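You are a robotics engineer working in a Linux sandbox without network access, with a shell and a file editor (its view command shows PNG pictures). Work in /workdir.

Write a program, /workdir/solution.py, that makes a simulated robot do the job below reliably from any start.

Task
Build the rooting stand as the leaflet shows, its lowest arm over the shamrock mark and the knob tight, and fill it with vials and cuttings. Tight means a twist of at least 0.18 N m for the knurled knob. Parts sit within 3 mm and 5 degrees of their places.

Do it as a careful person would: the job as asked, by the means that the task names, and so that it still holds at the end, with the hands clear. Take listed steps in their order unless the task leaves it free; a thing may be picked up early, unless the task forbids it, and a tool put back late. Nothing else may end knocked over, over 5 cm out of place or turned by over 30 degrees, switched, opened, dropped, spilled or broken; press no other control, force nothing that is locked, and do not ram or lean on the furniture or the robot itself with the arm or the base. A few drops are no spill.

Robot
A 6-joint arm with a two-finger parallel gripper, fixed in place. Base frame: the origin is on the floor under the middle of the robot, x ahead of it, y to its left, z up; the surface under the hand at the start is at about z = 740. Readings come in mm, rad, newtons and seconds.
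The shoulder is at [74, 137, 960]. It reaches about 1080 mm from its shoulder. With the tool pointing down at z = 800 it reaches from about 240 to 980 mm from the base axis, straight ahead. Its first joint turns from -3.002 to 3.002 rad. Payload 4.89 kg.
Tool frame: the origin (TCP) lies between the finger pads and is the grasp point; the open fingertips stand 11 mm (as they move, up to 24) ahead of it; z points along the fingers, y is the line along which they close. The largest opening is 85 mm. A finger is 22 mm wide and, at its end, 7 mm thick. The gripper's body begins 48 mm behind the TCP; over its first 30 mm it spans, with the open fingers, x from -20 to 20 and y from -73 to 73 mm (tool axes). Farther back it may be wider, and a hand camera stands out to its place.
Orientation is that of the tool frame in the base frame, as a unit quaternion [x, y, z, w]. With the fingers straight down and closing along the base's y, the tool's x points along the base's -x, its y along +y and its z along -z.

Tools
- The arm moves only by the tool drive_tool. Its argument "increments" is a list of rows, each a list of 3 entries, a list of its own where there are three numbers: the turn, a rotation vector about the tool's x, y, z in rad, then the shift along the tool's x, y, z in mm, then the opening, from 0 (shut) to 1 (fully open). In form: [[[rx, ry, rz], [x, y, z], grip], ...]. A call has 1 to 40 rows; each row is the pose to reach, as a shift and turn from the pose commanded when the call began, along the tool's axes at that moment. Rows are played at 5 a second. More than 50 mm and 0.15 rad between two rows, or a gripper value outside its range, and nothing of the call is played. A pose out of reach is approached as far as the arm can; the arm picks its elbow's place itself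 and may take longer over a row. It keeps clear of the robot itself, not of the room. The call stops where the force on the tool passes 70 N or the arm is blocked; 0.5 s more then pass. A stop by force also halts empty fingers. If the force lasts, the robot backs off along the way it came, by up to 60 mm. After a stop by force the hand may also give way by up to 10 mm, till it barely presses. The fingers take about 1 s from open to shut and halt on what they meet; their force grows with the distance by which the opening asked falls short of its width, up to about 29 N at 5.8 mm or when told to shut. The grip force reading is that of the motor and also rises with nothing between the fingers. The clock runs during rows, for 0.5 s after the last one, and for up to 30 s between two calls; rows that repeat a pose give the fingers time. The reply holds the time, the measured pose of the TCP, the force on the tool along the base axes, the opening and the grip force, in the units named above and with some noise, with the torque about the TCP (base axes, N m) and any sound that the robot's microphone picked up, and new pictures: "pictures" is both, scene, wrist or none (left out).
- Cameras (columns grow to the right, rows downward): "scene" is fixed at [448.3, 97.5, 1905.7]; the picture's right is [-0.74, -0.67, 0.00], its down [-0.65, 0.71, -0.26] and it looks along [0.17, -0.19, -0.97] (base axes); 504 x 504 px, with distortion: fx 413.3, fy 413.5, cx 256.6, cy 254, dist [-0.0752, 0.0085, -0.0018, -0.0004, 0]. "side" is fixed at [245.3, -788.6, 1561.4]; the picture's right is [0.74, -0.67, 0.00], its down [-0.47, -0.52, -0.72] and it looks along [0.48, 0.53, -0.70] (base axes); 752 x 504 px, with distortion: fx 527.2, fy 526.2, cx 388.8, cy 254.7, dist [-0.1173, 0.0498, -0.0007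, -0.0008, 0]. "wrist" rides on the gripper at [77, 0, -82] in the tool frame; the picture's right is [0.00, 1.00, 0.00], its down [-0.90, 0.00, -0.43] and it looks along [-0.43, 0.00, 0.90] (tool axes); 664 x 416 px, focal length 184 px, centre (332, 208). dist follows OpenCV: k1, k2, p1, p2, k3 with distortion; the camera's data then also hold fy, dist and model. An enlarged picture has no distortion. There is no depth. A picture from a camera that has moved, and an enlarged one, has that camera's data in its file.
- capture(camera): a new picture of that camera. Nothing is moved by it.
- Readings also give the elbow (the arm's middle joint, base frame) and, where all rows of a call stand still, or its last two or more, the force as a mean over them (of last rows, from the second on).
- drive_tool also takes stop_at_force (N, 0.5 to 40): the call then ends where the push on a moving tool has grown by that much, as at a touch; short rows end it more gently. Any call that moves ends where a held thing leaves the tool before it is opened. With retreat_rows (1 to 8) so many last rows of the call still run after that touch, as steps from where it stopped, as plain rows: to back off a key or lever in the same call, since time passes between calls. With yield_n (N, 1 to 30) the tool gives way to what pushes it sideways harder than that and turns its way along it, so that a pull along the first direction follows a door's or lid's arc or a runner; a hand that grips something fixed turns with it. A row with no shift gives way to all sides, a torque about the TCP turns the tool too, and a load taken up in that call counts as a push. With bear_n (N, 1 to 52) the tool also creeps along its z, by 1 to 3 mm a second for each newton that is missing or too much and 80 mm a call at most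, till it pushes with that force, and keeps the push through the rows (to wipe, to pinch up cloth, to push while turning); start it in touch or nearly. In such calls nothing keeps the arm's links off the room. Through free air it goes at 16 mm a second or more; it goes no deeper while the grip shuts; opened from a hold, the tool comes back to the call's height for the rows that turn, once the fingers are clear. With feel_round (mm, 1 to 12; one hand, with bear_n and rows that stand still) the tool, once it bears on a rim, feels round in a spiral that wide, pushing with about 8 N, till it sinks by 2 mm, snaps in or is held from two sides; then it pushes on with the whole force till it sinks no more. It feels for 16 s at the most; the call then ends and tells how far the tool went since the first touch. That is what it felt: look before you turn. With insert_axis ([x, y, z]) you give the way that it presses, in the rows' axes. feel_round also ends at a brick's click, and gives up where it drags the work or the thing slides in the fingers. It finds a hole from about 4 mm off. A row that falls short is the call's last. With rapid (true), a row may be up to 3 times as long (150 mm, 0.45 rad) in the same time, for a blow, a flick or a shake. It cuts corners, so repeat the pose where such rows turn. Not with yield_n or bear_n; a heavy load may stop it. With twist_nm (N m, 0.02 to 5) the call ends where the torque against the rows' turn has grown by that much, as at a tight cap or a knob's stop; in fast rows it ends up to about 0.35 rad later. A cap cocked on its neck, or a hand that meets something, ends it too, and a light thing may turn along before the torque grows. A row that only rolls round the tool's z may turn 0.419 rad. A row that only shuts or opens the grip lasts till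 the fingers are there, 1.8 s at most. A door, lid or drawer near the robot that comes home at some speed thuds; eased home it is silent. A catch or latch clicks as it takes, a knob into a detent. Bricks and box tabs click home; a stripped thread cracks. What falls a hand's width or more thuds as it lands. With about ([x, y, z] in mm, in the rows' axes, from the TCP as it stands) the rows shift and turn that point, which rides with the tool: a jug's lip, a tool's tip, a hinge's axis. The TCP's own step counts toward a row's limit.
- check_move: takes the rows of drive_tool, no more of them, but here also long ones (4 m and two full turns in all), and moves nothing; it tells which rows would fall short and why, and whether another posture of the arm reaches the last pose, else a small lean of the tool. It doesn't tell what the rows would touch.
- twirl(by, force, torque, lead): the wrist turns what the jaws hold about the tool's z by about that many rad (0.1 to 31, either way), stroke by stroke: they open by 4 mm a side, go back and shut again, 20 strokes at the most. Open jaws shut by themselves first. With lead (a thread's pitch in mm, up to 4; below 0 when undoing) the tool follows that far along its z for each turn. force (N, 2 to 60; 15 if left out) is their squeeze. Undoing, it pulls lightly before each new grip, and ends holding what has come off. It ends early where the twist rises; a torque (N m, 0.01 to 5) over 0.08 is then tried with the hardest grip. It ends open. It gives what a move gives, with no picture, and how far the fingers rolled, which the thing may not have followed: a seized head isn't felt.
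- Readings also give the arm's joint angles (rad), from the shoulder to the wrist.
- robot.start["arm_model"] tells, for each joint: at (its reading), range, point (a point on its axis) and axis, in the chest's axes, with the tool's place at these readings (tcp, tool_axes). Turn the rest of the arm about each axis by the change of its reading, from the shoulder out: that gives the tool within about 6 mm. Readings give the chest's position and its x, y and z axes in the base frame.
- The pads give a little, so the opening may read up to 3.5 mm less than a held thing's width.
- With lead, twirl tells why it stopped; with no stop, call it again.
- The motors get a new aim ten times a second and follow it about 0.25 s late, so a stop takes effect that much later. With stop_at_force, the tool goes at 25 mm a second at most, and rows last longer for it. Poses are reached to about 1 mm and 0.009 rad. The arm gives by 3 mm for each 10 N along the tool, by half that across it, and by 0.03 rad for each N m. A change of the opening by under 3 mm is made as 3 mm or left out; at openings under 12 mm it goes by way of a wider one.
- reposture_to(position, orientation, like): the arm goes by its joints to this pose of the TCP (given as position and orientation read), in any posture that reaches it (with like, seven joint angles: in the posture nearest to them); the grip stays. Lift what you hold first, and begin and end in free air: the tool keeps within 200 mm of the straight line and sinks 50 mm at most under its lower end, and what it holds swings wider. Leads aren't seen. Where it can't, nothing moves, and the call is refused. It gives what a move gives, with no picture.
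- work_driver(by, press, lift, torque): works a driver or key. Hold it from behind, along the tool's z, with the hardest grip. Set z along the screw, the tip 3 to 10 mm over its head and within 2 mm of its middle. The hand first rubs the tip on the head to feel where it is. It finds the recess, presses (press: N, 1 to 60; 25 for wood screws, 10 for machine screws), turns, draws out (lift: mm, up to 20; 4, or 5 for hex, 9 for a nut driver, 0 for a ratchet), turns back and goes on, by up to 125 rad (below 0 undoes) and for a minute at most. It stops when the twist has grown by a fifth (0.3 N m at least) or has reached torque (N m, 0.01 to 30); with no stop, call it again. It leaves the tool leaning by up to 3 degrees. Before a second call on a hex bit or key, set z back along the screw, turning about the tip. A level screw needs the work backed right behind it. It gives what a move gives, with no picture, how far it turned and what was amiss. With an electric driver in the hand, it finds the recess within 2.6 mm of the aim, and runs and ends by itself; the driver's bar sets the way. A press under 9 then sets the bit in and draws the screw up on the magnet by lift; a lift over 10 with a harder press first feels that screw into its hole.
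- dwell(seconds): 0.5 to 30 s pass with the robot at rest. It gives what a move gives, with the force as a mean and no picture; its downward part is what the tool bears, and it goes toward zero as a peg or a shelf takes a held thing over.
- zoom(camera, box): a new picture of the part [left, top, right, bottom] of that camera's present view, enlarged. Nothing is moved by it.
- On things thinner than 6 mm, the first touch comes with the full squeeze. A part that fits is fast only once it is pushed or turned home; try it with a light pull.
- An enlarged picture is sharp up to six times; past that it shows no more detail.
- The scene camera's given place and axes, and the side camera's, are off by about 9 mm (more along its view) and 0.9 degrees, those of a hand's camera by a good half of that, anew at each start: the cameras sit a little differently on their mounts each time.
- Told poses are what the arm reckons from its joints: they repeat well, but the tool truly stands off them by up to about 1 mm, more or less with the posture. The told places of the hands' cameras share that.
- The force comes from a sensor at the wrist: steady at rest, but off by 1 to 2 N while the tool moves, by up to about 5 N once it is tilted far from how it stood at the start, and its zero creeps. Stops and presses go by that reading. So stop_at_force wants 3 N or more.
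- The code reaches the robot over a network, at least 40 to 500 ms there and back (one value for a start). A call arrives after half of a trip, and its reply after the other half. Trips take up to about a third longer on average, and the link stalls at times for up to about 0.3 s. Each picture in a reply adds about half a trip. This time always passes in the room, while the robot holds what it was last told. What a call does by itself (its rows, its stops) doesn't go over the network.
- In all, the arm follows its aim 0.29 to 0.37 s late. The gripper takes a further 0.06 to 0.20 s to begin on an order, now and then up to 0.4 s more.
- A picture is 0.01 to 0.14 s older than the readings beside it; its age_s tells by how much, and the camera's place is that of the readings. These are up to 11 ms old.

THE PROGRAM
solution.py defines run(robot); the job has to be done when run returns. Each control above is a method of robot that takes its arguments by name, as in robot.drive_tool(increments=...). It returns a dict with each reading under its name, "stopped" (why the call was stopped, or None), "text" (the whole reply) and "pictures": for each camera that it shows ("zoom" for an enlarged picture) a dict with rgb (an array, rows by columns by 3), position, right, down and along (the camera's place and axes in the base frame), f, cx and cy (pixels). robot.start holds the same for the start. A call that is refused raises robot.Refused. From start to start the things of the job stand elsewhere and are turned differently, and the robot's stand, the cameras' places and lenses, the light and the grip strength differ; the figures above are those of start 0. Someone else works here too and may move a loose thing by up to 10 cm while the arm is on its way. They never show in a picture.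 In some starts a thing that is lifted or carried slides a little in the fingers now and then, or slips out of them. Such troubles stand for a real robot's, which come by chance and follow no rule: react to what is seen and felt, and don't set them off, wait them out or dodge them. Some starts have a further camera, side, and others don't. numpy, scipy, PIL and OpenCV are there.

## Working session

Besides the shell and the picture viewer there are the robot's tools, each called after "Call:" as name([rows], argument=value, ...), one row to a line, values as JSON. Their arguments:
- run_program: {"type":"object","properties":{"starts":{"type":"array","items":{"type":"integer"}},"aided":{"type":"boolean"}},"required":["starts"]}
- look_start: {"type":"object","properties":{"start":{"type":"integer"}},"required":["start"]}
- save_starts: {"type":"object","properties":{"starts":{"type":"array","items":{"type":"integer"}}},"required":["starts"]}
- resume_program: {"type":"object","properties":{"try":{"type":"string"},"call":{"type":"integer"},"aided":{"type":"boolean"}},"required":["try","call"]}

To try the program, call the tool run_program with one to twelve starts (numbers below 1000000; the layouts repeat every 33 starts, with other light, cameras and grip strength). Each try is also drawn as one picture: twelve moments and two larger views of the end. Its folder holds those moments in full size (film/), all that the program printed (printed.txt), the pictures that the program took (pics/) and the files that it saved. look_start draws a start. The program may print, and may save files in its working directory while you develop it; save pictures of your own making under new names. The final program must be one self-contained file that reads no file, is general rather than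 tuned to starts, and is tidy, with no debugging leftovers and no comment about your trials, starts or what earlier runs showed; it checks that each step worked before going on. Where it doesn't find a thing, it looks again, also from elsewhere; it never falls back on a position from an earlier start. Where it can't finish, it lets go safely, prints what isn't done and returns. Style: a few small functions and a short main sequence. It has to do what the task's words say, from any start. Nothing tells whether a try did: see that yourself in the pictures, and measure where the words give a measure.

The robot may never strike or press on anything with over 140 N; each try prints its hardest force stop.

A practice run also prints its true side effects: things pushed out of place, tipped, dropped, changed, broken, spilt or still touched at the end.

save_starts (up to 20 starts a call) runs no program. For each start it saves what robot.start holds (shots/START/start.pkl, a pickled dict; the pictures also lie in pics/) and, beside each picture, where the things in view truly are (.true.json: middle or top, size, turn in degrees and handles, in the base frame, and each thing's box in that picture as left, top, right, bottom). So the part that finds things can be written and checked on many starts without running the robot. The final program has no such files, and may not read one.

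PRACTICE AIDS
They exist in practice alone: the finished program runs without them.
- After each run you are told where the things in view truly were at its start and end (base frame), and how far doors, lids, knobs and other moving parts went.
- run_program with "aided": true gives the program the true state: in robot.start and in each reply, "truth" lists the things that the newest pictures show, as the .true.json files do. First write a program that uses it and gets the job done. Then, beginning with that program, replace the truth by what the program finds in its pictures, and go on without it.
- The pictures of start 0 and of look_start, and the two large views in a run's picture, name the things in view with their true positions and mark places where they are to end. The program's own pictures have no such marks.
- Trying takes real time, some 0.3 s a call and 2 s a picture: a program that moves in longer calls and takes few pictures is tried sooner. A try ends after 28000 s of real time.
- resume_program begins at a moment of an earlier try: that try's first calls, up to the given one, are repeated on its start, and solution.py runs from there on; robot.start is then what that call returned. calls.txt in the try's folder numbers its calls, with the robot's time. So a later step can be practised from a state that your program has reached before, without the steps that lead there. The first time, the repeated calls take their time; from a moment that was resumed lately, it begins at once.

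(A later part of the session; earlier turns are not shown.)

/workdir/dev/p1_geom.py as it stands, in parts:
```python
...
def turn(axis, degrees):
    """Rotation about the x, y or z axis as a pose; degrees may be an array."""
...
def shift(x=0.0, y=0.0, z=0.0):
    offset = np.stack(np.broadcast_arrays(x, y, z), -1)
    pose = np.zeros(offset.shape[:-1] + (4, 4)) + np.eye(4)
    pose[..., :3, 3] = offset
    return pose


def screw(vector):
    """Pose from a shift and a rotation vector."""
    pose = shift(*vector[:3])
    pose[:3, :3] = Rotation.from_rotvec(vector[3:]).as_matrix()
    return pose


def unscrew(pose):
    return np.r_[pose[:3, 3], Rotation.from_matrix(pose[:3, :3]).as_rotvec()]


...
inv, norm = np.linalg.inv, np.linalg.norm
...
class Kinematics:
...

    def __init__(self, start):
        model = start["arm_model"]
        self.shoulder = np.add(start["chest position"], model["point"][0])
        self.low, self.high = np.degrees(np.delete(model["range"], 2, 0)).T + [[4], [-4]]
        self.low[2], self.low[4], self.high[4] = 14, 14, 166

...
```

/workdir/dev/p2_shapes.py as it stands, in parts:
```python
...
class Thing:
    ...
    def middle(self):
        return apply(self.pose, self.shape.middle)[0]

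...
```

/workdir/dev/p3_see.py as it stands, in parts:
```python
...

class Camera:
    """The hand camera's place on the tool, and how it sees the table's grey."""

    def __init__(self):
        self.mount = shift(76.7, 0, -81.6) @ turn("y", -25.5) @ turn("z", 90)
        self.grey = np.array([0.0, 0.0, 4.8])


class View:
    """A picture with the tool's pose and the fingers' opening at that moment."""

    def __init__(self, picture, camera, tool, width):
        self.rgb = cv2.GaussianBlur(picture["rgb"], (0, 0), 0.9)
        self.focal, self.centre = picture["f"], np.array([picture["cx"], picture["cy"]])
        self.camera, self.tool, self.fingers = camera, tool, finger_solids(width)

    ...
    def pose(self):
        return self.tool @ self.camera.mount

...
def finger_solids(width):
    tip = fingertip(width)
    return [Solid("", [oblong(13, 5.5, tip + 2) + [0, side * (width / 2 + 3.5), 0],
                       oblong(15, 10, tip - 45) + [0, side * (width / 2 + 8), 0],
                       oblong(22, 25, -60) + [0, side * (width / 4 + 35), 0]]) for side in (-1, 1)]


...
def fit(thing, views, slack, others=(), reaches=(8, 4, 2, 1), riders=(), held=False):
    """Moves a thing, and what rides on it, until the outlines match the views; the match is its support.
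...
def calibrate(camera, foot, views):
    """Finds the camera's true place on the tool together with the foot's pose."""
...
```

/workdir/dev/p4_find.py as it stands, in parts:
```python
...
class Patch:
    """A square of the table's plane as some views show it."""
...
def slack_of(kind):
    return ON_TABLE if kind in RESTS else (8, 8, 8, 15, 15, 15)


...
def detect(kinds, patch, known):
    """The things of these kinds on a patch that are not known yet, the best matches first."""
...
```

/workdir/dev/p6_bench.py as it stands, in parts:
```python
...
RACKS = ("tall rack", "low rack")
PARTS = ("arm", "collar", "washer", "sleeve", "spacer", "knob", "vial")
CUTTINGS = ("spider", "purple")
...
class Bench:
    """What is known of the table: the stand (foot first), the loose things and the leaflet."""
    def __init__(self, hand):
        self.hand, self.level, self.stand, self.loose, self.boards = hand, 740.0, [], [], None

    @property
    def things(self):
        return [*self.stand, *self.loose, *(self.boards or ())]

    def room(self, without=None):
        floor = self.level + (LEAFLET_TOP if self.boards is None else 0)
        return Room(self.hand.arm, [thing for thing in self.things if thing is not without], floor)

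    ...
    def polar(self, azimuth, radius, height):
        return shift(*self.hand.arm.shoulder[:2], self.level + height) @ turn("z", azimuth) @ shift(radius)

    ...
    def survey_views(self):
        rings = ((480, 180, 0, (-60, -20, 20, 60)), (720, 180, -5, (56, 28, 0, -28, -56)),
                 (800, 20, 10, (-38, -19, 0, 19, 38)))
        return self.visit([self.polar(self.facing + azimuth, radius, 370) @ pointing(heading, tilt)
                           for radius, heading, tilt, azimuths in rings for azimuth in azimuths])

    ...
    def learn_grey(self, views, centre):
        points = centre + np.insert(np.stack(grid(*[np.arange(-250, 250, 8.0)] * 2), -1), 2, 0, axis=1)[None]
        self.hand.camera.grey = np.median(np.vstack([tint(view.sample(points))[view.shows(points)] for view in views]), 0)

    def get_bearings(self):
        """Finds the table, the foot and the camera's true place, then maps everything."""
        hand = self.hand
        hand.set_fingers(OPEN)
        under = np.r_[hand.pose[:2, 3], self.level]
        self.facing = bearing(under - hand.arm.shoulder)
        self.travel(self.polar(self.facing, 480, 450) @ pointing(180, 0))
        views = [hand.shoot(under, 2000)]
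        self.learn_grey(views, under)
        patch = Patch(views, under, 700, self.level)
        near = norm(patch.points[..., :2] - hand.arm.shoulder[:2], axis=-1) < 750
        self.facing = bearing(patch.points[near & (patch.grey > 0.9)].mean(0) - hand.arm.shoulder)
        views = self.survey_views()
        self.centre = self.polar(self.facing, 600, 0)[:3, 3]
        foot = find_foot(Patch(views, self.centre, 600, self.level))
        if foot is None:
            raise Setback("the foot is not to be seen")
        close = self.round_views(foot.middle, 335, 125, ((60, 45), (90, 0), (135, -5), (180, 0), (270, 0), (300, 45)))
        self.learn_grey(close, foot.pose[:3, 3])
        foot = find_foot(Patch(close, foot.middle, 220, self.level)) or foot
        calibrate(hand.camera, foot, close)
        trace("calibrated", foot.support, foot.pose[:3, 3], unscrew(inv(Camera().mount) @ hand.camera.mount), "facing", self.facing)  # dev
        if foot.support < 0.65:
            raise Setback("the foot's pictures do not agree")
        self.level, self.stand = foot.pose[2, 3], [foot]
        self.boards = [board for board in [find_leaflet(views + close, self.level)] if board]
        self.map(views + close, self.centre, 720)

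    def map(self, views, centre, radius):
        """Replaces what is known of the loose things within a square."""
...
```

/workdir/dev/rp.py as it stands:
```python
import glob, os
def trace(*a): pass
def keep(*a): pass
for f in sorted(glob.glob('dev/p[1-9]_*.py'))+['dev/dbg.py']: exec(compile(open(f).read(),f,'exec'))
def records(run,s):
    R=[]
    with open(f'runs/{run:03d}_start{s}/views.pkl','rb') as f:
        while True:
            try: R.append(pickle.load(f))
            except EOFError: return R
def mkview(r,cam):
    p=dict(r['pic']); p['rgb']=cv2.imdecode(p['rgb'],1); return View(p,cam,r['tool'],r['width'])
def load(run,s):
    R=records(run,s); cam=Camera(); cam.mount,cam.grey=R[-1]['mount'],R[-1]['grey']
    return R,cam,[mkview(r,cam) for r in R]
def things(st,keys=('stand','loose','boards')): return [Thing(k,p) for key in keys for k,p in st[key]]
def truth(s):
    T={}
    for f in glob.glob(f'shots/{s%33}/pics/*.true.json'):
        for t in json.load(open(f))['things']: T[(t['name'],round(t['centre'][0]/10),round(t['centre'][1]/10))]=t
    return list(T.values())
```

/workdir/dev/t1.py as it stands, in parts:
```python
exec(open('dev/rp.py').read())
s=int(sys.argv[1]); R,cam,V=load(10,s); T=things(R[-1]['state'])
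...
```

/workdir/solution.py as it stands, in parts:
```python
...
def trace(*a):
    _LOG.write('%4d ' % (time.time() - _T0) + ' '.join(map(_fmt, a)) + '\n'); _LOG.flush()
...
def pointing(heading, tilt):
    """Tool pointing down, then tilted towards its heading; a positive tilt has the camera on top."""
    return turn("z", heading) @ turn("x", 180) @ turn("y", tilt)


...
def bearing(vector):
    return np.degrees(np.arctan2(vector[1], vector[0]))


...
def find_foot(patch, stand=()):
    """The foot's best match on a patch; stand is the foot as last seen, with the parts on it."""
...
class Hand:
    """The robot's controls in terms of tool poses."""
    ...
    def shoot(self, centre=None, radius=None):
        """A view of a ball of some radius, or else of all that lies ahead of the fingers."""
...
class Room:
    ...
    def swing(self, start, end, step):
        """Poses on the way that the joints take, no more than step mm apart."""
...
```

```bash
cd /workdir && python3 - <<'E'
import re
s=open('dev/rp.py').read()
s=s.replace("""    p=dict(r['pic']); p['rgb']=cv2.imdecode(p['rgb'],1); return View(p,cam,r['tool'],r['width'])""",
"""    p=dict(r['pic']); p['rgb']=cv2.imdecode(p['rgb'],1); return View(p,cam,r['width'])""")
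s=s.replace("""    R=records(run,s); cam=Camera(); cam.mount""","""    R=records(run,s); cam=Camera(start_of(s)); cam.mount""")
s=s.replace("def load(run,s):","def start_of(s): return pickle.load(open(f'shots/{s if s<20 else 0}/start.pkl','rb'))\ndef load(run,s):")
open('dev/rp.py','w').write(s)
s=open('dev/p3_see.py').read()
s=s.replace('''    def __init__(self):
        self.mount = shift(76.7, 0, -81.6) @ turn("y", -25.5) @ turn("z", 90)
        self.grey = np.array([0.0, 0.0, 4.8])
''','''    def __init__(self, start):
        self.told = self.mount = inv(tool_pose(start)) @ lens_pose(start["pictures"]["wrist"])
        self.grey = np.array([0.0, 0.0, 4.8])
''')
s=s.replace('''class Camera:
    """The hand camera's place on the tool, and''','''def tool_pose(reply):
    return screw(np.r_[reply["position"], Rotation.from_quat(reply["orientation"]).as_rotvec()])


def lens_pose(picture):
    axes = np.transpose([picture["right"], picture["down"], picture["along"]])
    return screw(np.r_[picture["position"], Rotation.from_matrix(axes).as_rotvec()])


class Camera:
    """The hand camera's place on the tool, as told and as found, and''')
s=s.replace('''    def __init__(self, picture, camera, tool, width):''','''    def __init__(self, picture, camera, width):''')
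s=s.replace('''        self.camera, self.tool, self.fingers = camera, tool, finger_solids(width)''','''        self.camera, self.tool, self.fingers = camera, lens_pose(picture) @ inv(camera.told), finger_solids(width)''')
open('dev/p3_see.py','w').write(s)
E
cat > dev/t2.py <<'E'
exec(open('dev/rp.py').read())
for s in map(int,sys.argv[1:]):
  R,cam,V=load(10,s); T=things(R[-1]['state']); foot=T[0]
  print(s,'told',cam.told[:3,3].round(2),np.degrees(unscrew(cam.told)[3:]).round(2), R[3]['pic']['right'],R[3]['pic']['position'])
  for name,use in (('close',V[15:-1]),('all',V[1:-1])):
    cam.mount=cam.told; calibrate(cam,foot,use); m=unscrew(inv(cam.told)@cam.mount)
    sup=[fit(t,V[1:-1],slack_of(t.kind),T,reaches=(4,2,1)).support for t in T[1:-1]]
    print('  ',name,'foot %.2f'%foot.support,foot.pose[:3,3].round(1),m[:3].round(1),np.degrees(m[3:]).round(2),'mean %.2f min %.2f'%(np.mean(sup),min(sup)))
E
python3 dev/t2.py 5 0 6 10 17
```

```text
5 told [ 76.7   -0.77 -81.5 ] [-19.94 -19.95  88.43] [-0.9703  0.242   0.0026] [ 155.4  390.1 1191.4]
   close foot 0.79 [357.1 610.3 740.7] [ 4.4 -0.8  2.6] [-0.08 -0.53  1.23] mean 0.51 min 0.45
   all foot 0.84 [357.  610.1 740.8] [ 2.9 -1.7  1.7] [-0.24 -0.31  0.21] mean 0.80 min 0.33
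0 told [ 76.43   0.99 -81.66] [-19.89 -19.95  88.28] [-0.3124  0.9499  0.0013] [ 444.1  124.5 1191.2]
   close foot 0.85 [728.2 -57.7 740.5] [ 1.6 -4.1  1.5] [-0.12  0.1   0.11] mean 0.82 min 0.69
   all foot 0.87 [728.1 -57.9 740.1] [ 1.5 -4.6  0.7] [-0.17  0.09  0.16] mean 0.84 min 0.70
6 told [ 76.26  -0.45 -81.45] [-20.09 -20.03  88.44] [-0.7263  0.6874  0.0029] [ 338.   291.6 1191. ]
   close foot 0.89 [675.7 275.6 739.8] [-1.9  0.4 -1.5] [-0.77 -0.05 -0.21] mean 0.73 min 0.58
   all foot 0.90 [675.8 275.6 739.8] [-2.   0.2 -2.1] [-0.8  -0.03 -0.51] mean 0.83 min 0.63
10 told [ 77.5   0.4 -81.8] [-19.96 -19.96  88.36] [-1.176e-01  9.930e-01  3.000e-04] [ 459.2   48.7 1191.7]
   close foot 0.85 [ 671.7 -146.7  740.2] [-2.1  3.5  5.5] [ 0.2   0.48 -0.33] mean 0.59 min 0.47
   all foot 0.88 [ 671.8 -146.6  740.5] [-0.9  4.1  5.2] [0.3  0.31 0.27] mean 0.80 min 0.46
17 told [ 77.16   0.6  -81.65] [-20.06 -20.1   88.38] [-0.886   0.4637  0.0025] [ 247.4  357.5 1191.4]
   close foot 0.88 [436.7 496.2 740.1] [-1.4  6.1  6.8] [-0.14 -0.53  0.39] mean 0.64 min 0.52
   all foot 0.88 [436.7 496.2 740.2] [-2.1  5.8  6.5] [-0.19 -0.42 -0.07] mean 0.82 min 0.63
```

```bash
cd /workdir && cat > dev/t3.py <<'E'
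exec(open('dev/rp.py').read())
N=shift(76.7, 0, -81.6) @ turn("y", -25.5) @ turn("z", 90)
for s in map(int,sys.argv[1:]):
  R=records(10,s); st=start_of(s)
  D=[lens_pose(st['pictures']['wrist'])@inv(tool_pose(st)@N)]+[lens_pose(r['pic'])@inv(r['tool']@N) for r in R]
  P=[lens_pose(st['pictures']['wrist'])[:3,3]-(tool_pose(st)@N)[:3,3]]+[lens_pose(r['pic'])[:3,3]-(r['tool']@N)[:3,3] for r in R]
  print(s,np.round(P,1).tolist()); print('  mean',np.mean(P,0).round(2),'sd',np.std(P,0).round(2), 'rot',np.degrees(np.mean([unscrew(d)[3:] for d in D],0)).round(3),np.degrees(np.std([unscrew(d)[3:] for d in D],0)).round(3))
print(st['orientation'],st['position'],st['pictures']['wrist']['right'])
E
python3 dev/t3.py 5 0 10
```

```text
5 [[-0.0, -0.8, -0.1], [-0.4, -0.6, 0.1], [-0.3, -0.6, 0.0], [-0.3, -0.8, -0.0], [-0.3, -0.7, -0.1], [-0.0, -1.0, -0.2], [-0.1, -0.9, -0.0], [-0.3, -0.8, -0.1], [0.1, -0.6, 0.1], [0.1, -0.6, 0.2], [-0.6, -0.6, -0.3], [-0.0, -0.5, -0.1], [0.1, -0.5, 0.1], [-0.0, -0.5, -0.1], [-0.4, -0.4, -0.1], [-0.2, -0.5, -0.1], [-0.2, -0.3, 0.3], [-0.3, -0.5, 0.0], [-0.2, -0.7, 0.1], [-0.4, -0.8, -0.0], [-0.2, -0.9, 0.1], [0.3, -0.7, 0.4], [0.3, -0.7, 0.5]]
  mean [-0.15 -0.65  0.03] sd [0.23 0.18 0.17] rot [-0.026  0.045 -0.064] [0.034 0.049 0.042]
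0 [[0.3, 1.0, 0.1], [0.2, 0.4, -0.1], [0.7, 1.0, -0.1], [0.4, 0.5, 0.0], [0.4, 0.5, -0.2], [0.7, 0.4, 0.5], [0.1, 0.6, 0.1], [0.1, 0.5, -0.1], [0.1, 1.1, -0.4], [0.6, 1.1, -0.4], [0.7, 1.2, 0.0], [0.7, 0.5, 0.2], [0.5, 0.3, -0.1], [0.7, 0.7, 0.2], [0.7, 0.6, 0.1], [0.7, 0.4, 0.1], [0.4, 0.8, 0.4], [0.4, 0.8, 0.0], [0.4, 0.7, 0.2], [0.5, 0.9, -0.1], [0.6, 0.4, 0.3], [0.6, 0.1, 0.5], [0.6, 0.1, 0.5]]
  mean [0.48 0.63 0.07] sd [0.21 0.29 0.24] rot [-0.046  0.057  0.086] [0.04  0.052 0.04 ]
10 [[-0.8, 0.4, 0.2], [-0.9, 0.1, -0.0], [-0.7, 0.3, -0.2], [-0.8, 0.4, 0.2], [-1.0, 0.1, -0.2], [-0.6, 0.1, -0.2], [-1.0, 0.5, -0.1], [-1.1, 0.0, -0.1], [-0.9, 0.3, -0.1], [-0.8, 0.3, 0.0], [-0.4, 0.5, 0.1], [-0.6, 0.1, 0.0], [-0.6, 0.1, 0.2], [-0.6, 0.0, -0.3], [-0.5, 0.4, 0.2], [-0.6, 0.5, 0.1], [-0.6, 0.3, 0.1], [-0.3, 0.4, 0.1], [-0.6, 0.5, -0.1], [-0.9, 0.2, -0.1], [-0.9, 0.2, -0.1], [-0.5, -0.2, 0.3], [-0.5, -0.2, 0.3]]
  mean [-0.69  0.24  0.01] sd [0.21 0.2  0.16] rot [-0.009  0.016  0.006] [0.036 0.033 0.043]
[0.0, 1.0, 0.0, 0.0] [544.2, -260.0, 1063.4] [-3.e-04  1.e+00 -1.e-04]
```

```bash
cd /workdir && python3 - <<'E'
s=open('dev/rp.py').read()
s=s.replace("View(p,cam,r['width'])","View(p,cam,r['tool'],r['width'])").replace("Camera(start_of(s))","Camera()")
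open('dev/rp.py','w').write(s)
s=open('dev/p3_see.py').read()
s=s.replace('''    def __init__(self, start):
        self.told = self.mount = inv(tool_pose(start)) @ lens_pose(start["pictures"]["wrist"])
''','''    def __init__(self):
        self.mount = shift(76.7, 0, -81.6) @ turn("y", -25.5) @ turn("z", 90)
''')
a=s.index('def tool_pose'); b=s.index('class Camera')
s=s[:a]+s[b:]
s=s.replace("place on the tool, as told and as found, and","place on the tool, and")
s=s.replace("picture, camera, width):","picture, camera, tool, width):").replace("camera, lens_pose(picture) @ inv(camera.told), finger","camera, tool, finger")
open('dev/p3_see.py','w').write(s)
E
cat > dev/t2.py <<'E'
exec(open('dev/rp.py').read())
from collections import Counter
for s in map(int,sys.argv[1:]):
  R,cam,V=load(10,s); T=things(R[-1]['state']); foot=T[0]; t0=time.time()
  cam.mount=Camera().mount; calibrate(cam,foot,V[1:-1]); m=unscrew(inv(Camera().mount)@cam.mount)
  K=[foot,T[-1]]; patch=Patch(V[1:-1],foot.middle,750,foot.pose[2,3],K[1:])
  for kinds in (RACKS,PARTS,CUTTINGS): K+=detect(kinds,patch,K)
  print(s,'foot %.2f'%foot.support,foot.pose[:3,3].round(1),m[:3].round(1),np.degrees(m[3:]).round(2),len(K),'%.0fs'%(time.time()-t0),[(t.kind,t.middle.round().tolist(),round(float(t.support),2)) for t in K[2:] if t.support<.68])
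E
(python3 dev/t2.py 5 0 6 10 > /tmp/a.txt &  python3 dev/t2.py 17 2 8 11 > /tmp/b.txt; wait; cat /tmp/a.txt /tmp/b.txt)
```

```text
5 foot 0.84 [357.4 610.8 740.4] [ 3.1 -1.1  2. ] [-0.09 -0.33  0.23] 23 57s []
0 foot 0.87 [728.  -58.5 739.5] [ 1.8 -5.1  1.5] [-0.17  0.05  0.07] 23 61s []
6 foot 0.87 [675.2 275.9 739.8] [-1.8 -0.3 -2.4] [-0.82 -0.05 -0.45] 22 61s [('spacer', [901.0, 529.0, 748.0], 0.59)]
10 foot 0.86 [ 672.5 -146.8  740.5] [-1.4  3.7  5.2] [0.29 0.35 0.26] 23 60s []
17 foot 0.87 [436.6 495.5 740. ] [-2.2  5.   6.4] [-0.28 -0.43 -0.1 ] 23 61s [('arm', [402.0, 893.0, 746.0], 0.68)]
2 foot 0.89 [428.2  19.5 740. ] [-0.2 -0.6  8.2] [-0.04 -0.07  0.14] 23 54s []
8 foot 0.87 [592.2 187.3 740. ] [-0.9  5.2 -7.8] [-0.91 -0.44 -0.08] 23 60s []
11 foot 0.90 [351.5 667.2 740.1] [0.9 3.3 3.3] [0.45 0.2  0.28] 23 56s []
```

```bash
cd /workdir && python3 - <<'E'
s=open('dev/p6_bench.py').read()
a=s.index('        under = np.r_[hand.pose'); b=s.index('        foot = find_foot(Patch(views, self.centre')
s=s[:a]+'''        views = self.survey_views()
        self.learn_grey(views, self.centre)
'''+s[b:]
s=s.replace('''self.hand, self.level, self.stand, self.loose, self.boards = hand, 740.0, [], [], None
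''','''self.hand, self.level, self.stand, self.loose, self.boards = hand, 740.0, [], [], None
        scene = hand.robot.start["pictures"]["scene"]
        aim = scene["position"] + np.multiply(scene["along"], (self.level - scene["position"][2]) / scene["along"][2])
        self.facing = np.clip(bearing(aim - hand.arm.shoulder), -62, 62)
        self.centre = self.polar(self.facing, 600, 0)[:3, 3]
''')
s=s.replace("((480, 180, 0, (-60, -20, 20, 60)), (720, 180, -5, (56, 28, 0, -28, -56)),\n                 (800, 20, 10, (-38, -19, 0, 19, 38)))",
"((480, 180, 0, (-51, -17, 17, 51)), (720, 180, -5, (46, 23, 0, -23, -46)),\n                 (800, 20, 10, (-40, -20, 0, 20, 40)))")
s=s.replace("calibrate(hand.camera, foot, close)","calibrate(hand.camera, foot, close)\n        calibrate(hand.camera, foot, close + views)\n        fit(foot, close, (3, 3, 1, 0.01, 0.01, 3), reaches=(2, 1))")
open('dev/p6_bench.py','w').write(s)
E
cat > dev/main_survey.py <<'E'
def run(robot):
    global _BENCH
    _BENCH = bench = Bench(Hand(robot))
    hand = bench.hand
    if abs(bench.facing) > 60:
        for az, r, h, t in ((125, 480, 180, 0), (125, 800, 180, 0), (125, 480, 90, 50), (110, 700, 270, 50), (-125, 480, 180, 0)):
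            P = bench.room().swing(hand.aim, bench.polar(az, r, 370) @ pointing(h, t), 100)
            rows = [[m[3:].tolist(), m[:3].tolist(), 1] for m in (unscrew(inv(hand.aim) @ p) for p in P)]
            try: trace(az, r, h, t, [p[:2, 3].round() for p in P[-4:]], robot.check_move(increments=rows)["text"])
            except robot.Refused as e: trace('refused', e)
    bench.get_bearings()
    bench.hand.shoot()
    pickle.dump(dict(spots=bench.spots, facing=bench.facing, start={k: v for k, v in robot.start.items() if k != 'pictures'}), open('bench.pkl', 'wb'))
    print(len(bench.things), 'min support %.2f' % min(t.support for t in bench.loose))
E
cat > mk.sh <<'E'
#!/bin/sh
cd /workdir && cat dev/p[0-9]_*.py dev/$1 > solution.py && python3 -m py_compile solution.py && wc -l solution.py
E
chmod +x mk.sh && ./mk.sh main_survey.py
```

```text
910 solution.py
```

Call:
run_program(starts=[1,3,4,5,6,7,9,13,14,16,18,19])

```text
start 1: the program crashed; ended at 72 s after 45 calls; force stops 0; side effects: none; picture: runs/011_start1/film.png
truly, at the start (base frame, mm): marble foot middle [199.0, 443.0, 838.0], turned 59.0 degrees; foot collar middle [-70.0, 802.0, 746.0], turned -43.0 degrees; long sleeve middle [270.0, 577.0, 760.0], turned -51.0 degrees; oak arm middle [106.0, 772.0, 746.0], turned 134.0 degrees; spacer ring middle [151.0, 678.0, 748.0], turned -129.0 degrees; oak arm middle [36.0, 490.0, 746.0], turned -149.0 degrees; spacer ring middle [283.0, 828.0, 748.0], turned 69.0 degrees; oak arm middle [150.0, 841.0, 746.0], turned -60.0 degrees; spacer ring middle [54.0, 625.0, 748.0], turned 68.0 degrees; oak arm middle [301.0, 964.0, 746.0], turned -161.0 degrees; top washer middle [224.0, 749.0, 744.0], turned -156.0 degrees; blue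 vial middle [542.0, 185.0, 776.0], turned -3.0 degrees; spider plantlet middle [338.0, 206.0, 754.0], turned 149.0 degrees; blue vial middle [715.0, 416.0, 776.0], turned -77.0 degrees; purple cutting middle [508.0, 477.0, 770.0], turned -124.0 degrees; blue vial middle [383.0, 619.0, 776.0], turned 111.0 degrees
truly, at the end (base frame, mm): marble foot middle [199.0, 443.0, 838.0], turned 59.0 degrees; foot collar middle [-70.0, 802.0, 746.0], turned -43.0 degrees; long sleeve middle [270.0, 577.0, 760.0], turned -51.0 degrees; oak arm middle [106.0, 772.0, 746.0], turned 134.0 degrees; spacer ring middle [151.0, 678.0, 748.0], turned -129.0 degrees; oak arm middle [36.0, 490.0, 746.0], turned -149.0 degrees; spacer ring middle [283.0, 828.0, 748.0], turned 69.0 degrees; oak arm middle [150.0, 841.0, 746.0], turned -60.0 degrees; spacer ring middle [54.0, 625.0, 748.0], turned 68.0 degrees; oak arm middle [301.0, 964.0, 746.0], turned -161.0 degrees; top washer middle [224.0, 749.0, 744.0], turned -156.0 degrees; blue vial middle [542.0, 185.0, 776.0], turned -3.0 degrees; spider plantlet middle [338.0, 206.0, 754.0], turned 149.0 degrees; blue vial middle [715.0, 416.0, 776.0], turned -77.0 degrees; purple cutting middle [508.0, 477.0, 770.0], turned -124.0 degrees; blue vial middle [383.0, 619.0, 776.0], turned 111.0 degrees
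Traceback (most recent call last):
  File "solution.py", line 907, in run
    bench.get_bearings()
    ~~~~~~~~~~~~~~~~~~^^
  File "solution.py", line 875, in get_bearings
    close = self.round_views(foot.middle, 335, 125, ((60, 45), (90, 0), (135, -5), (180, 0), (270, 0), (300, 45)))
  File "solution.py", line 860, in round_views
    return self.visit(poses, centre, radius)
           ~~~~~~~~~~^^^^^^^^^^^^^^^^^^^^^^^
  File "solution.py", line 842, in visit
    self.travel(pose)
    ~~~~~~~~~~~^^^^^^
  File "solution.py", line 832, in travel
    raise Setback("the way was blocked")
<run_path>.Setback: the way was blocked

start 3: the program ran to its end; ended at 110 s after 42 calls; force stops 0; side effects: none; picture: runs/011_start3/film.png
truly, at the start (base frame, mm): marble foot middle [503.0, 463.0, 838.0], turned -49.0 degrees; foot collar middle [159.0, 453.0, 746.0], turned -124.0 degrees; long sleeve middle [385.0, 422.0, 760.0], turned 149.0 degrees; oak arm middle [30.0, 601.0, 746.0], turned -130.0 degrees; spacer ring middle [146.0, 718.0, 748.0], turned 144.0 degrees; oak arm middle [304.0, 787.0, 746.0], turned 151.0 degrees; spacer ring middle [151.0, 627.0, 748.0], turned 130.0 degrees; oak arm middle [9.0, 795.0, 746.0], turned -23.0 degrees; spacer ring middle [66.0, 467.0, 748.0], turned 161.0 degrees; oak arm middle [389.0, 593.0, 746.0], turned -43.0 degrees; top washer middle [301.0, 681.0, 744.0], turned 80.0 degrees; blue vial middle [532.0, 246.0, 776.0], turned 120.0 degrees; spider plantlet middle [800.0, 584.0, 753.0], turned -9.0 degrees; blue vial middle [632.0, 147.0, 776.0], turned 10.0 degrees; purple cutting middle [658.0, 384.0, 770.0], turned 48.0 degrees; blue vial middle [460.0, 329.0, 776.0], turned 109.0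 degrees
truly, at the end (base frame, mm): marble foot middle [503.0, 463.0, 838.0], turned -49.0 degrees; foot collar middle [159.0, 453.0, 746.0], turned -124.0 degrees; long sleeve middle [385.0, 422.0, 760.0], turned 149.0 degrees; oak arm middle [30.0, 601.0, 746.0], turned -130.0 degrees; spacer ring middle [146.0, 718.0, 748.0], turned 144.0 degrees; oak arm middle [304.0, 787.0, 746.0], turned 151.0 degrees; spacer ring middle [151.0, 627.0, 748.0], turned 130.0 degrees; oak arm middle [9.0, 795.0, 746.0], turned -23.0 degrees; spacer ring middle [66.0, 467.0, 748.0], turned 161.0 degrees; oak arm middle [389.0, 593.0, 746.0], turned -43.0 degrees; top washer middle [301.0, 681.0, 744.0], turned 80.0 degrees; blue vial middle [532.0, 246.0, 776.0], turned 120.0 degrees; spider plantlet middle [800.0, 584.0, 753.0], turned -9.0 degrees; blue vial middle [632.0, 147.0, 776.0], turned 10.0 degrees; purple cutting middle [658.0, 384.0, 770.0], turned 48.0 degrees; blue vial middle [460.0, 329.0, 776.0], turned 109.0 degrees
23 min support 0.73

start 4: the program ran to its end; ended at 96 s after 42 calls; force stops 0; side effects: none; picture: runs/011_start4/film.png
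truly, at the start (base frame, mm): marble foot middle [388.0, 552.0, 838.0], turned -54.0 degrees; foot collar middle [244.0, 609.0, 746.0], turned -2.0 degrees; long sleeve middle [221.0, 766.0, 760.0], turned 163.0 degrees; oak arm middle [113.0, 834.0, 746.0], turned -60.0 degrees; spacer ring middle [205.0, 467.0, 748.0], turned -103.0 degrees; oak arm middle [92.0, 592.0, 746.0], turned 94.0 degrees; spacer ring middle [466.0, 664.0, 748.0], turned 80.0 degrees; oak arm middle [226.0, 890.0, 746.0], turned -63.0 degrees; spacer ring middle [265.0, 723.0, 748.0], turned 48.0 degrees; oak arm middle [343.0, 966.0, 746.0], turned 148.0 degrees; top washer middle [191.0, 702.0, 744.0], turned 83.0 degrees; blue vial middle [305.0, 346.0, 776.0], turned 163.0 degrees; spider plantlet middle [282.0, 273.0, 757.0], turned 16.0 degrees; blue vial middle [366.0, 357.0, 776.0], turned 135.0 degrees; purple cutting middle [644.0, 362.0, 770.0], turned -135.0 degrees; blue vial middle [773.0, 215.0, 776.0], turned 156.0 degrees
truly, at the end (base frame, mm): marble foot middle [388.0, 552.0, 838.0], turned -54.0 degrees; foot collar middle [244.0, 609.0, 746.0], turned -2.0 degrees; long sleeve middle [221.0, 766.0, 760.0], turned 163.0 degrees; oak arm middle [113.0, 834.0, 746.0], turned -60.0 degrees; spacer ring middle [205.0, 467.0, 748.0], turned -103.0 degrees; oak arm middle [92.0, 592.0, 746.0], turned 94.0 degrees; spacer ring middle [466.0, 664.0, 748.0], turned 80.0 degrees; oak arm middle [226.0, 890.0, 746.0], turned -63.0 degrees; spacer ring middle [265.0, 723.0, 748.0], turned 48.0 degrees; oak arm middle [343.0, 966.0, 746.0], turned 148.0 degrees; top washer middle [191.0, 702.0, 744.0], turned 83.0 degrees; blue vial middle [305.0, 346.0, 776.0], turned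 163.0 degrees; spider plantlet middle [282.0, 273.0, 757.0], turned 16.0 degrees; blue vial middle [366.0, 357.0, 776.0], turned 135.0 degrees; purple cutting middle [644.0, 362.0, 770.0], turned -135.0 degrees; blue vial middle [773.0, 215.0, 776.0], turned 156.0 degrees
23 min support 0.74

start 5: the program ran to its end; ended at 99 s after 47 calls; force stops 0; side effects: none; picture: runs/011_start5/film.png
truly, at the start (base frame, mm): marble foot middle [357.0, 612.0, 838.0], turned -45.0 degrees; foot collar middle [461.0, 680.0, 746.0], turned 76.0 degrees; long sleeve middle [117.0, 665.0, 760.0], turned -66.0 degrees; oak arm middle [-131.0, 773.0, 746.0], turned 147.0 degrees; spacer ring middle [263.0, 452.0, 748.0], turned 3.0 degrees; oak arm middle [23.0, 764.0, 746.0], turned -112.0 degrees; spacer ring middle [-54.0, 857.0, 748.0], turned 167.0 degrees; oak arm middle [126.0, 911.0, 746.0], turned -101.0 degrees; spacer ring middle [150.0, 520.0, 748.0], turned 54.0 degrees; oak arm middle [211.0, 978.0, 746.0], turned -57.0 degrees; top washer middle [276.0, 863.0, 744.0], turned -150.0 degrees; blue vial middle [726.0, 623.0, 776.0], turned -96.0 degrees; spider plantlet middle [489.0, 643.0, 755.0], turned -6.0 degrees; blue vial middle [329.0, 392.0, 776.0], turned 5.0 degrees; purple cutting middle [405.0, 490.0, 757.0], turned -69.0 degrees; blue vial middle [353.0, 456.0, 776.0], turned -176.0 degrees
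truly, at the end (base frame, mm): marble foot middle [357.0, 612.0, 838.0], turned -45.0 degrees; foot collar middle [461.0, 680.0, 746.0], turned 76.0 degrees; long sleeve middle [117.0, 665.0, 760.0], turned -66.0 degrees; oak arm middle [-131.0, 773.0, 746.0], turned 147.0 degrees; spacer ring middle [263.0, 452.0, 748.0], turned 3.0 degrees; oak arm middle [23.0, 764.0, 746.0], turned -112.0 degrees; spacer ring middle [-54.0, 857.0, 748.0], turned 167.0 degrees; oak arm middle [126.0, 911.0, 746.0], turned -101.0 degrees; spacer ring middle [150.0, 520.0, 748.0], turned 54.0 degrees; oak arm middle [211.0, 978.0, 746.0], turned -57.0 degrees; top washer middle [276.0, 863.0, 744.0], turned -150.0 degrees; blue vial middle [726.0, 623.0, 776.0], turned -96.0 degrees; spider plantlet middle [489.0, 643.0, 755.0], turned -6.0 degrees; blue vial middle [329.0, 392.0, 776.0], turned 5.0 degrees; purple cutting middle [405.0, 490.0, 757.0], turned -69.0 degrees; blue vial middle [353.0, 456.0, 776.0], turned -176.0 degrees
23 min support 0.71

start 6: the program ran to its end; ended at 102 s after 42 calls; force stops 0; side effects: none; picture: runs/011_start6/film.png
truly, at the start (base frame, mm): marble foot middle [675.0, 276.0, 838.0], turned -89.0 degrees; foot collar middle [587.0, 112.0, 746.0], turned 84.0 degrees; long sleeve middle [843.0, 602.0, 760.0], turned 17.0 degrees; oak arm middle [544.0, 637.0, 746.0], turned -166.0 degrees; spacer ring middle [319.0, 404.0, 748.0], turned 102.0 degrees; oak arm middle [626.0, 406.0, 746.0], turned 158.0 degrees; spacer ring middle [744.0, 403.0, 748.0], turned -29.0 degrees; oak arm middle [664.0, 561.0, 746.0], turned 61.0 degrees; spacer ring middle [901.0, 529.0, 748.0], turned 146.0 degrees; oak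 arm middle [512.0, 350.0, 746.0], turned 112.0 degrees; top washer middle [521.0, 526.0, 744.0], turned 12.0 degrees; blue vial middle [436.0, 258.0, 776.0], turned 5.0 degrees; spider plantlet middle [293.0, -148.0, 754.0], turned 108.0 degrees; blue vial middle [582.0, 21.0, 776.0], turned -154.0 degrees; purple cutting middle [759.0, 188.0, 757.0], turned -170.0 degrees; blue vial middle [872.0, -53.0, 776.0], turned -81.0 degrees
truly, at the end (base frame, mm): marble foot middle [675.0, 276.0, 838.0], turned -89.0 degrees; foot collar middle [587.0, 112.0, 746.0], turned 84.0 degrees; long sleeve middle [843.0, 602.0, 760.0], turned 17.0 degrees; oak arm middle [544.0, 637.0, 746.0], turned -166.0 degrees; spacer ring middle [319.0, 404.0, 748.0], turned 102.0 degrees; oak arm middle [626.0, 406.0, 746.0], turned 158.0 degrees; spacer ring middle [744.0, 403.0, 748.0], turned -29.0 degrees; oak arm middle [664.0, 561.0, 746.0], turned 61.0 degrees; spacer ring middle [901.0, 529.0, 748.0], turned 146.0 degrees; oak arm middle [512.0, 350.0, 746.0], turned 112.0 degrees; top washer middle [521.0, 526.0, 744.0], turned 12.0 degrees; blue vial middle [436.0, 258.0, 776.0], turned 5.0 degrees; spider plantlet middle [293.0, -148.0, 754.0], turned 108.0 degrees; blue vial middle [582.0, 21.0, 776.0], turned -154.0 degrees; purple cutting middle [759.0, 188.0, 757.0], turned -170.0 degrees; blue vial middle [872.0, -53.0, 776.0], turned -81.0 degrees
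23 min support 0.63

start 7: the program ran to its end; ended at 110 s after 42 calls; force stops 0; side effects: none; picture: runs/011_start7/film.png
truly, at the start (base frame, mm): marble foot middle [310.0, 432.0, 838.0], turned -74.0 degrees; foot collar middle [473.0, 651.0, 746.0], turned 151.0 degrees; long sleeve middle [73.0, 591.0, 760.0], turned 179.0 degrees; oak arm middle [40.0, 729.0, 746.0], turned 137.0 degrees; spacer ring middle [528.0, 612.0, 748.0], turned -177.0 degrees; oak arm middle [213.0, 684.0, 746.0], turned -8.0 degrees; spacer ring middle [333.0, 882.0, 748.0], turned 75.0 degrees; oak arm middle [371.0, 786.0, 746.0], turned -61.0 degrees; spacer ring middle [327.0, 650.0, 748.0], turned -101.0 degrees; oak arm middle [189.0, 926.0, 746.0], turned -92.0 degrees; top washer middle [385.0, 570.0, 744.0], turned -106.0 degrees; blue vial middle [481.0, 487.0, 776.0], turned -49.0 degrees; spider plantlet middle [890.0, 257.0, 753.0], turned -126.0 degrees; blue vial middle [473.0, 210.0, 776.0], turned -106.0 degrees; purple cutting middle [484.0, 408.0, 757.0], turned 160.0 degrees; blue vial middle [548.0, 501.0, 776.0], turned 149.0 degrees
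truly, at the end (base frame, mm): marble foot middle [310.0, 432.0, 838.0], turned -74.0 degrees; foot collar middle [473.0, 651.0, 746.0], turned 151.0 degrees; long sleeve middle [73.0, 591.0, 760.0], turned 179.0 degrees; oak arm middle [40.0, 729.0, 746.0], turned 137.0 degrees; spacer ring middle [528.0, 612.0, 748.0], turned -177.0 degrees; oak arm middle [213.0, 684.0, 746.0], turned -8.0 degrees; spacer ring middle [333.0, 882.0, 748.0], turned 75.0 degrees; oak arm middle [371.0, 786.0, 746.0], turned -61.0 degrees; spacer ring middle [327.0, 650.0, 748.0], turned -101.0 degrees; oak arm middle [189.0, 926.0, 746.0], turned -92.0 degrees; top washer middle [385.0, 570.0, 744.0], turned -106.0 degrees; blue vial middle [481.0, 487.0, 776.0], turned -49.0 degrees; spider plantlet middle [890.0, 257.0, 753.0], turned -126.0 degrees; blue vial middle [473.0, 210.0, 776.0], turned -106.0 degrees; purple cutting middle [484.0, 408.0, 757.0], turned 160.0 degrees; blue vial middle [548.0, 501.0, 776.0], turned 149.0 degrees
23 min support 0.72

start 9: the program ran to its end; ended at 117 s after 42 calls; force stops 0; side effects: none; picture: runs/011_start9/film.png
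truly, at the start (base frame, mm): marble foot middle [376.0, 613.0, 838.0], turned -49.0 degrees; foot collar middle [144.0, 711.0, 746.0], turned 94.0 degrees; long sleeve middle [511.0, 557.0, 760.0], turned -128.0 degrees; oak arm middle [95.0, 873.0, 746.0], turned -105.0 degrees; spacer ring middle [302.0, 861.0, 748.0], turned 42.0 degrees; oak arm middle [-37.0, 665.0, 746.0], turned -157.0 degrees; spacer ring middle [88.0, 662.0, 748.0], turned -44.0 degrees; oak arm middle [148.0, 583.0, 746.0], turned -136.0 degrees; spacer ring middle [495.0, 672.0, 748.0], turned 38.0 degrees; oak arm middle [214.0, 960.0, 746.0], turned -20.0 degrees; top washer middle [266.0, 670.0, 744.0], turned 50.0 degrees; blue vial middle [387.0, 335.0, 776.0], turned 60.0 degrees; spider plantlet middle [164.0, 404.0, 757.0], turned -120.0 degrees; blue vial middle [373.0, 234.0, 776.0], turned 170.0 degrees; purple cutting middle [623.0, 248.0, 757.0], turned 78.0 degrees; blue vial middle [392.0, 772.0, 776.0], turned -72.0 degrees
truly, at the end (base frame, mm): marble foot middle [376.0, 613.0, 838.0], turned -49.0 degrees; foot collar middle [144.0, 711.0, 746.0], turned 94.0 degrees; long sleeve middle [511.0, 557.0, 760.0], turned -128.0 degrees; oak arm middle [95.0, 873.0, 746.0], turned -105.0 degrees; spacer ring middle [302.0, 861.0, 748.0], turned 42.0 degrees; oak arm middle [-37.0, 665.0, 746.0], turned -157.0 degrees; spacer ring middle [88.0, 662.0, 748.0], turned -44.0 degrees; oak arm middle [148.0, 583.0, 746.0], turned -136.0 degrees; spacer ring middle [495.0, 672.0, 748.0], turned 38.0 degrees; oak arm middle [214.0, 960.0, 746.0], turned -20.0 degrees; top washer middle [266.0, 670.0, 744.0], turned 50.0 degrees; blue vial middle [387.0, 335.0, 776.0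], turned 60.0 degrees; spider plantlet middle [164.0, 404.0, 757.0], turned -120.0 degrees; blue vial middle [373.0, 234.0, 776.0], turned 170.0 degrees; purple cutting middle [623.0, 248.0, 757.0], turned 78.0 degrees; blue vial middle [392.0, 772.0, 776.0], turned -72.0 degrees
24 min support 0.51

start 13: the program ran to its end; ended at 98 s after 42 calls; force stops 0; side effects: none; picture: runs/011_start13/film.png
truly, at the start (base frame, mm): marble foot middle [388.0, 520.0, 838.0], turned -51.0 degrees; foot collar middle [372.0, 356.0, 746.0], turned -41.0 degrees; long sleeve middle [473.0, 632.0, 760.0], turned -48.0 degrees; oak arm middle [200.0, 546.0, 746.0], turned -134.0 degrees; spacer ring middle [296.0, 684.0, 748.0], turned 12.0 degrees; oak arm middle [59.0, 733.0, 746.0], turned -48.0 degrees; spacer ring middle [359.0, 904.0, 748.0], turned 41.0 degrees; oak arm middle [168.0, 757.0, 746.0], turned -23.0 degrees; spacer ring middle [307.0, 801.0, 748.0], turned -149.0 degrees; oak arm middle [208.0, 870.0, 746.0], turned 143.0 degrees; top washer middle [429.0, 669.0, 744.0], turned -89.0 degrees; blue vial middle [386.0, 271.0, 776.0], turned 44.0 degrees; spider plantlet middle [490.0, 215.0, 753.0], turned 5.0 degrees; blue vial middle [688.0, 455.0, 776.0], turned -29.0 degrees; purple cutting middle [804.0, 587.0, 757.0], turned 172.0 degrees; blue vial middle [353.0, 228.0, 776.0], turned -47.0 degrees
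truly, at the end (base frame, mm): marble foot middle [388.0, 520.0, 838.0], turned -51.0 degrees; foot collar middle [372.0, 356.0, 746.0], turned -41.0 degrees; long sleeve middle [473.0, 632.0, 760.0], turned -48.0 degrees; oak arm middle [200.0, 546.0, 746.0], turned -134.0 degrees; spacer ring middle [296.0, 684.0, 748.0], turned 12.0 degrees; oak arm middle [59.0, 733.0, 746.0], turned -48.0 degrees; spacer ring middle [359.0, 904.0, 748.0], turned 41.0 degrees; oak arm middle [168.0, 757.0, 746.0], turned -23.0 degrees; spacer ring middle [307.0, 801.0, 748.0], turned -149.0 degrees; oak arm middle [208.0, 870.0, 746.0], turned 143.0 degrees; top washer middle [429.0, 669.0, 744.0], turned -89.0 degrees; blue vial middle [386.0, 271.0, 776.0], turned 44.0 degrees; spider plantlet middle [490.0, 215.0, 753.0], turned 5.0 degrees; blue vial middle [688.0, 455.0, 776.0], turned -29.0 degrees; purple cutting middle [804.0, 587.0, 757.0], turned 172.0 degrees; blue vial middle [353.0, 228.0, 776.0], turned -47.0 degrees
23 min support 0.68

start 14: the program ran to its end; ended at 96 s after 42 calls; force stops 0; side effects: none; picture: runs/011_start14/film.png
truly, at the start (base frame, mm): marble foot middle [735.0, -323.0, 838.0], turned -126.0 degrees; foot collar middle [648.0, -157.0, 746.0], turned -54.0 degrees; long sleeve middle [903.0, 105.0, 760.0], turned -61.0 degrees; oak arm middle [736.0, -76.0, 746.0], turned -122.0 degrees; spacer ring middle [916.0, -214.0, 748.0], turned -149.0 degrees; oak arm middle [870.0, 6.0, 746.0], turned 122.0 degrees; spacer ring middle [783.0, 84.0, 748.0], turned -38.0 degrees; oak arm middle [977.0, -84.0, 746.0], turned 175.0 degrees; spacer ring middle [546.0, -69.0, 748.0], turned -67.0 degrees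; oak arm middle [1087.0, -296.0, 746.0], turned -45.0 degrees; top washer middle [799.0, -196.0, 744.0], turned 180.0 degrees; blue vial middle [573.0, -565.0, 776.0], turned -146.0 degrees; spider plantlet middle [435.0, -418.0, 773.0], turned 62.0 degrees; blue vial middle [362.0, -589.0, 776.0], turned 73.0 degrees; purple cutting middle [277.0, -413.0, 757.0], turned -50.0 degrees; blue vial middle [628.0, -227.0, 776.0], turned -134.0 degrees
truly, at the end (base frame, mm): marble foot middle [735.0, -323.0, 838.0], turned -126.0 degrees; foot collar middle [648.0, -157.0, 746.0], turned -54.0 degrees; long sleeve middle [903.0, 105.0, 760.0], turned -61.0 degrees; oak arm middle [736.0, -76.0, 746.0], turned -122.0 degrees; spacer ring middle [916.0, -214.0, 748.0], turned -149.0 degrees; oak arm middle [870.0, 6.0, 746.0], turned 122.0 degrees; spacer ring middle [783.0, 84.0, 748.0], turned -38.0 degrees; oak arm middle [977.0, -84.0, 746.0], turned 175.0 degrees; spacer ring middle [546.0, -69.0, 748.0], turned -67.0 degrees; oak arm middle [1087.0, -296.0, 746.0], turned -45.0 degrees; top washer middle [799.0, -196.0, 744.0], turned 180.0 degrees; blue vial middle [573.0, -565.0, 776.0], turned -146.0 degrees; spider plantlet middle [435.0, -418.0, 773.0], turned 62.0 degrees; blue vial middle [362.0, -589.0, 776.0], turned 73.0 degrees; purple cutting middle [277.0, -413.0, 757.0], turned -50.0 degrees; blue vial middle [628.0, -227.0, 776.0], turned -134.0 degrees
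23 min support 0.72

start 16: the program ran to its end; ended at 107 s after 42 calls; force stops 0; side effects: none; picture: runs/011_start16/film.png
truly, at the start (base frame, mm): marble foot middle [421.0, 553.0, 838.0], turned -40.0 degrees; foot collar middle [137.0, 792.0, 746.0], turned 40.0 degrees; long sleeve middle [493.0, 663.0, 760.0], turned 108.0 degrees; oak arm middle [228.0, 979.0, 746.0], turned -83.0 degrees; spacer ring middle [263.0, 626.0, 748.0], turned -38.0 degrees; oak arm middle [62.0, 910.0, 746.0], turned 3.0 degrees; spacer ring middle [242.0, 532.0, 748.0], turned -56.0 degrees; oak arm middle [324.0, 723.0, 746.0], turned 44.0 degrees; spacer ring middle [160.0, 567.0, 748.0], turned 7.0 degrees; oak arm middle [296.0, 839.0, 746.0], turned -155.0 degrees; top washer middle [215.0, 666.0, 744.0], turned 35.0 degrees; blue vial middle [314.0, 497.0, 776.0], turned -61.0 degrees; spider plantlet middle [464.0, 291.0, 753.0], turned -51.0 degrees; blue vial middle [263.0, 360.0, 776.0], turned -92.0 degrees; purple cutting middle [731.0, 530.0, 757.0], turned -63.0 degrees; blue vial middle [728.0, 486.0, 776.0], turned -115.0 degrees
truly, at the end (base frame, mm): marble foot middle [421.0, 553.0, 838.0], turned -40.0 degrees; foot collar middle [137.0, 792.0, 746.0], turned 40.0 degrees; long sleeve middle [493.0, 663.0, 760.0], turned 108.0 degrees; oak arm middle [228.0, 979.0, 746.0], turned -83.0 degrees; spacer ring middle [263.0, 626.0, 748.0], turned -38.0 degrees; oak arm middle [62.0, 910.0, 746.0], turned 3.0 degrees; spacer ring middle [242.0, 532.0, 748.0], turned -56.0 degrees; oak arm middle [324.0, 723.0, 746.0], turned 44.0 degrees; spacer ring middle [160.0, 567.0, 748.0], turned 7.0 degrees; oak arm middle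 [296.0, 839.0, 746.0], turned -155.0 degrees; top washer middle [215.0, 666.0, 744.0], turned 35.0 degrees; blue vial middle [314.0, 497.0, 776.0], turned -61.0 degrees; spider plantlet middle [464.0, 291.0, 753.0], turned -51.0 degrees; blue vial middle [263.0, 360.0, 776.0], turned -92.0 degrees; purple cutting middle [731.0, 530.0, 757.0], turned -63.0 degrees; blue vial middle [728.0, 486.0, 776.0], turned -115.0 degrees
23 min support 0.62

start 18: the program ran to its end; ended at 104 s after 42 calls; force stops 0; side effects: none; picture: runs/011_start18/film.png
truly, at the start (base frame, mm): marble foot middle [515.0, 567.0, 838.0], turned 44.0 degrees; foot collar middle [375.0, 361.0, 746.0], turned 75.0 degrees; long sleeve middle [345.0, 804.0, 760.0], turned -143.0 degrees; oak arm middle [277.0, 629.0, 746.0], turned 73.0 degrees; spacer ring middle [105.0, 875.0, 748.0], turned 30.0 degrees; oak arm middle [191.0, 527.0, 746.0], turned -132.0 degrees; spacer ring middle [307.0, 497.0, 748.0], turned -71.0 degrees; oak arm middle [124.0, 760.0, 746.0], turned -57.0 degrees; spacer ring middle [334.0, 562.0, 748.0], turned -134.0 degrees; oak arm middle [340.0, 949.0, 746.0], turned 77.0 degrees; top washer middle [665.0, 495.0, 744.0], turned -2.0 degrees; blue vial middle [875.0, 273.0, 776.0], turned 34.0 degrees; spider plantlet middle [693.0, 121.0, 754.0], turned 61.0 degrees; blue vial middle [392.0, 463.0, 776.0], turned -13.0 degrees; purple cutting middle [686.0, 521.0, 753.0], turned -125.0 degrees; blue vial middle [674.0, 77.0, 776.0], turned -91.0 degrees
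truly, at the end (base frame, mm): marble foot middle [515.0, 567.0, 838.0], turned 44.0 degrees; foot collar middle [375.0, 361.0, 746.0], turned 75.0 degrees; long sleeve middle [345.0, 804.0, 760.0], turned -143.0 degrees; oak arm middle [277.0, 629.0, 746.0], turned 73.0 degrees; spacer ring middle [105.0, 875.0, 748.0], turned 30.0 degrees; oak arm middle [191.0, 527.0, 746.0], turned -132.0 degrees; spacer ring middle [307.0, 497.0, 748.0], turned -71.0 degrees; oak arm middle [124.0, 760.0, 746.0], turned -57.0 degrees; spacer ring middle [334.0, 562.0, 748.0], turned -134.0 degrees; oak arm middle [340.0, 949.0, 746.0], turned 77.0 degrees; top washer middle [665.0, 495.0, 744.0], turned -2.0 degrees; blue vial middle [875.0, 273.0, 776.0], turned 34.0 degrees; spider plantlet middle [693.0, 121.0, 754.0], turned 61.0 degrees; blue vial middle [392.0, 463.0, 776.0], turned -13.0 degrees; purple cutting middle [686.0, 521.0, 753.0], turned -125.0 degrees; blue vial middle [674.0, 77.0, 776.0], turned -91.0 degrees
23 min support 0.73

start 19: the program ran to its end; ended at 97 s after 42 calls; force stops 0; side effects: none; picture: runs/011_start19/film.png
truly, at the start (base frame, mm): marble foot middle [662.0, -449.0, 838.0], turned 3.0 degrees; foot collar middle [804.0, -218.0, 746.0], turned -139.0 degrees; long sleeve middle [767.0, -140.0, 760.0], turned 79.0 degrees; oak arm middle [586.0, -94.0, 746.0], turned -158.0 degrees; spacer ring middle [724.0, 5.0, 748.0], turned 168.0 degrees; oak arm middle [856.0, -89.0, 746.0], turned -59.0 degrees; spacer ring middle [705.0, -258.0, 748.0], turned -87.0 degrees; oak arm middle [1020.0, -312.0, 746.0], turned -99.0 degrees; spacer ring middle [874.0, -263.0, 748.0], turned 54.0 degrees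; oak arm middle [954.0, -213.0, 746.0], turned -124.0 degrees; top washer middle [678.0, -199.0, 744.0], turned -36.0 degrees; blue vial middle [502.0, -332.0, 776.0], turned 74.0 degrees; spider plantlet middle [431.0, -468.0, 753.0], turned 145.0 degrees; blue vial middle [541.0, -771.0, 776.0], turned -17.0 degrees; purple cutting middle [217.0, -491.0, 757.0], turned -22.0 degrees; blue vial middle [304.0, -713.0, 776.0], turned 166.0 degrees
truly, at the end (base frame, mm): marble foot middle [662.0, -449.0, 838.0], turned 3.0 degrees; foot collar middle [804.0, -218.0, 746.0], turned -139.0 degrees; long sleeve middle [767.0, -140.0, 760.0], turned 79.0 degrees; oak arm middle [586.0, -94.0, 746.0], turned -158.0 degrees; spacer ring middle [724.0, 5.0, 748.0], turned 168.0 degrees; oak arm middle [856.0, -89.0, 746.0], turned -59.0 degrees; spacer ring middle [705.0, -258.0, 748.0], turned -87.0 degrees; oak arm middle [1020.0, -312.0, 746.0], turned -99.0 degrees; spacer ring middle [874.0, -263.0, 748.0], turned 54.0 degrees; oak arm middle [954.0, -213.0, 746.0], turned -124.0 degrees; top washer middle [678.0, -199.0, 744.0], turned -36.0 degrees; blue vial middle [502.0, -332.0, 776.0], turned 74.0 degrees; spider plantlet middle [431.0, -468.0, 753.0], turned 145.0 degrees; blue vial middle [541.0, -771.0, 776.0], turned -17.0 degrees; purple cutting middle [217.0, -491.0, 757.0], turned -22.0 degrees; blue vial middle [304.0, -713.0, 776.0], turned 166.0 degrees
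24 min support 0.52
```

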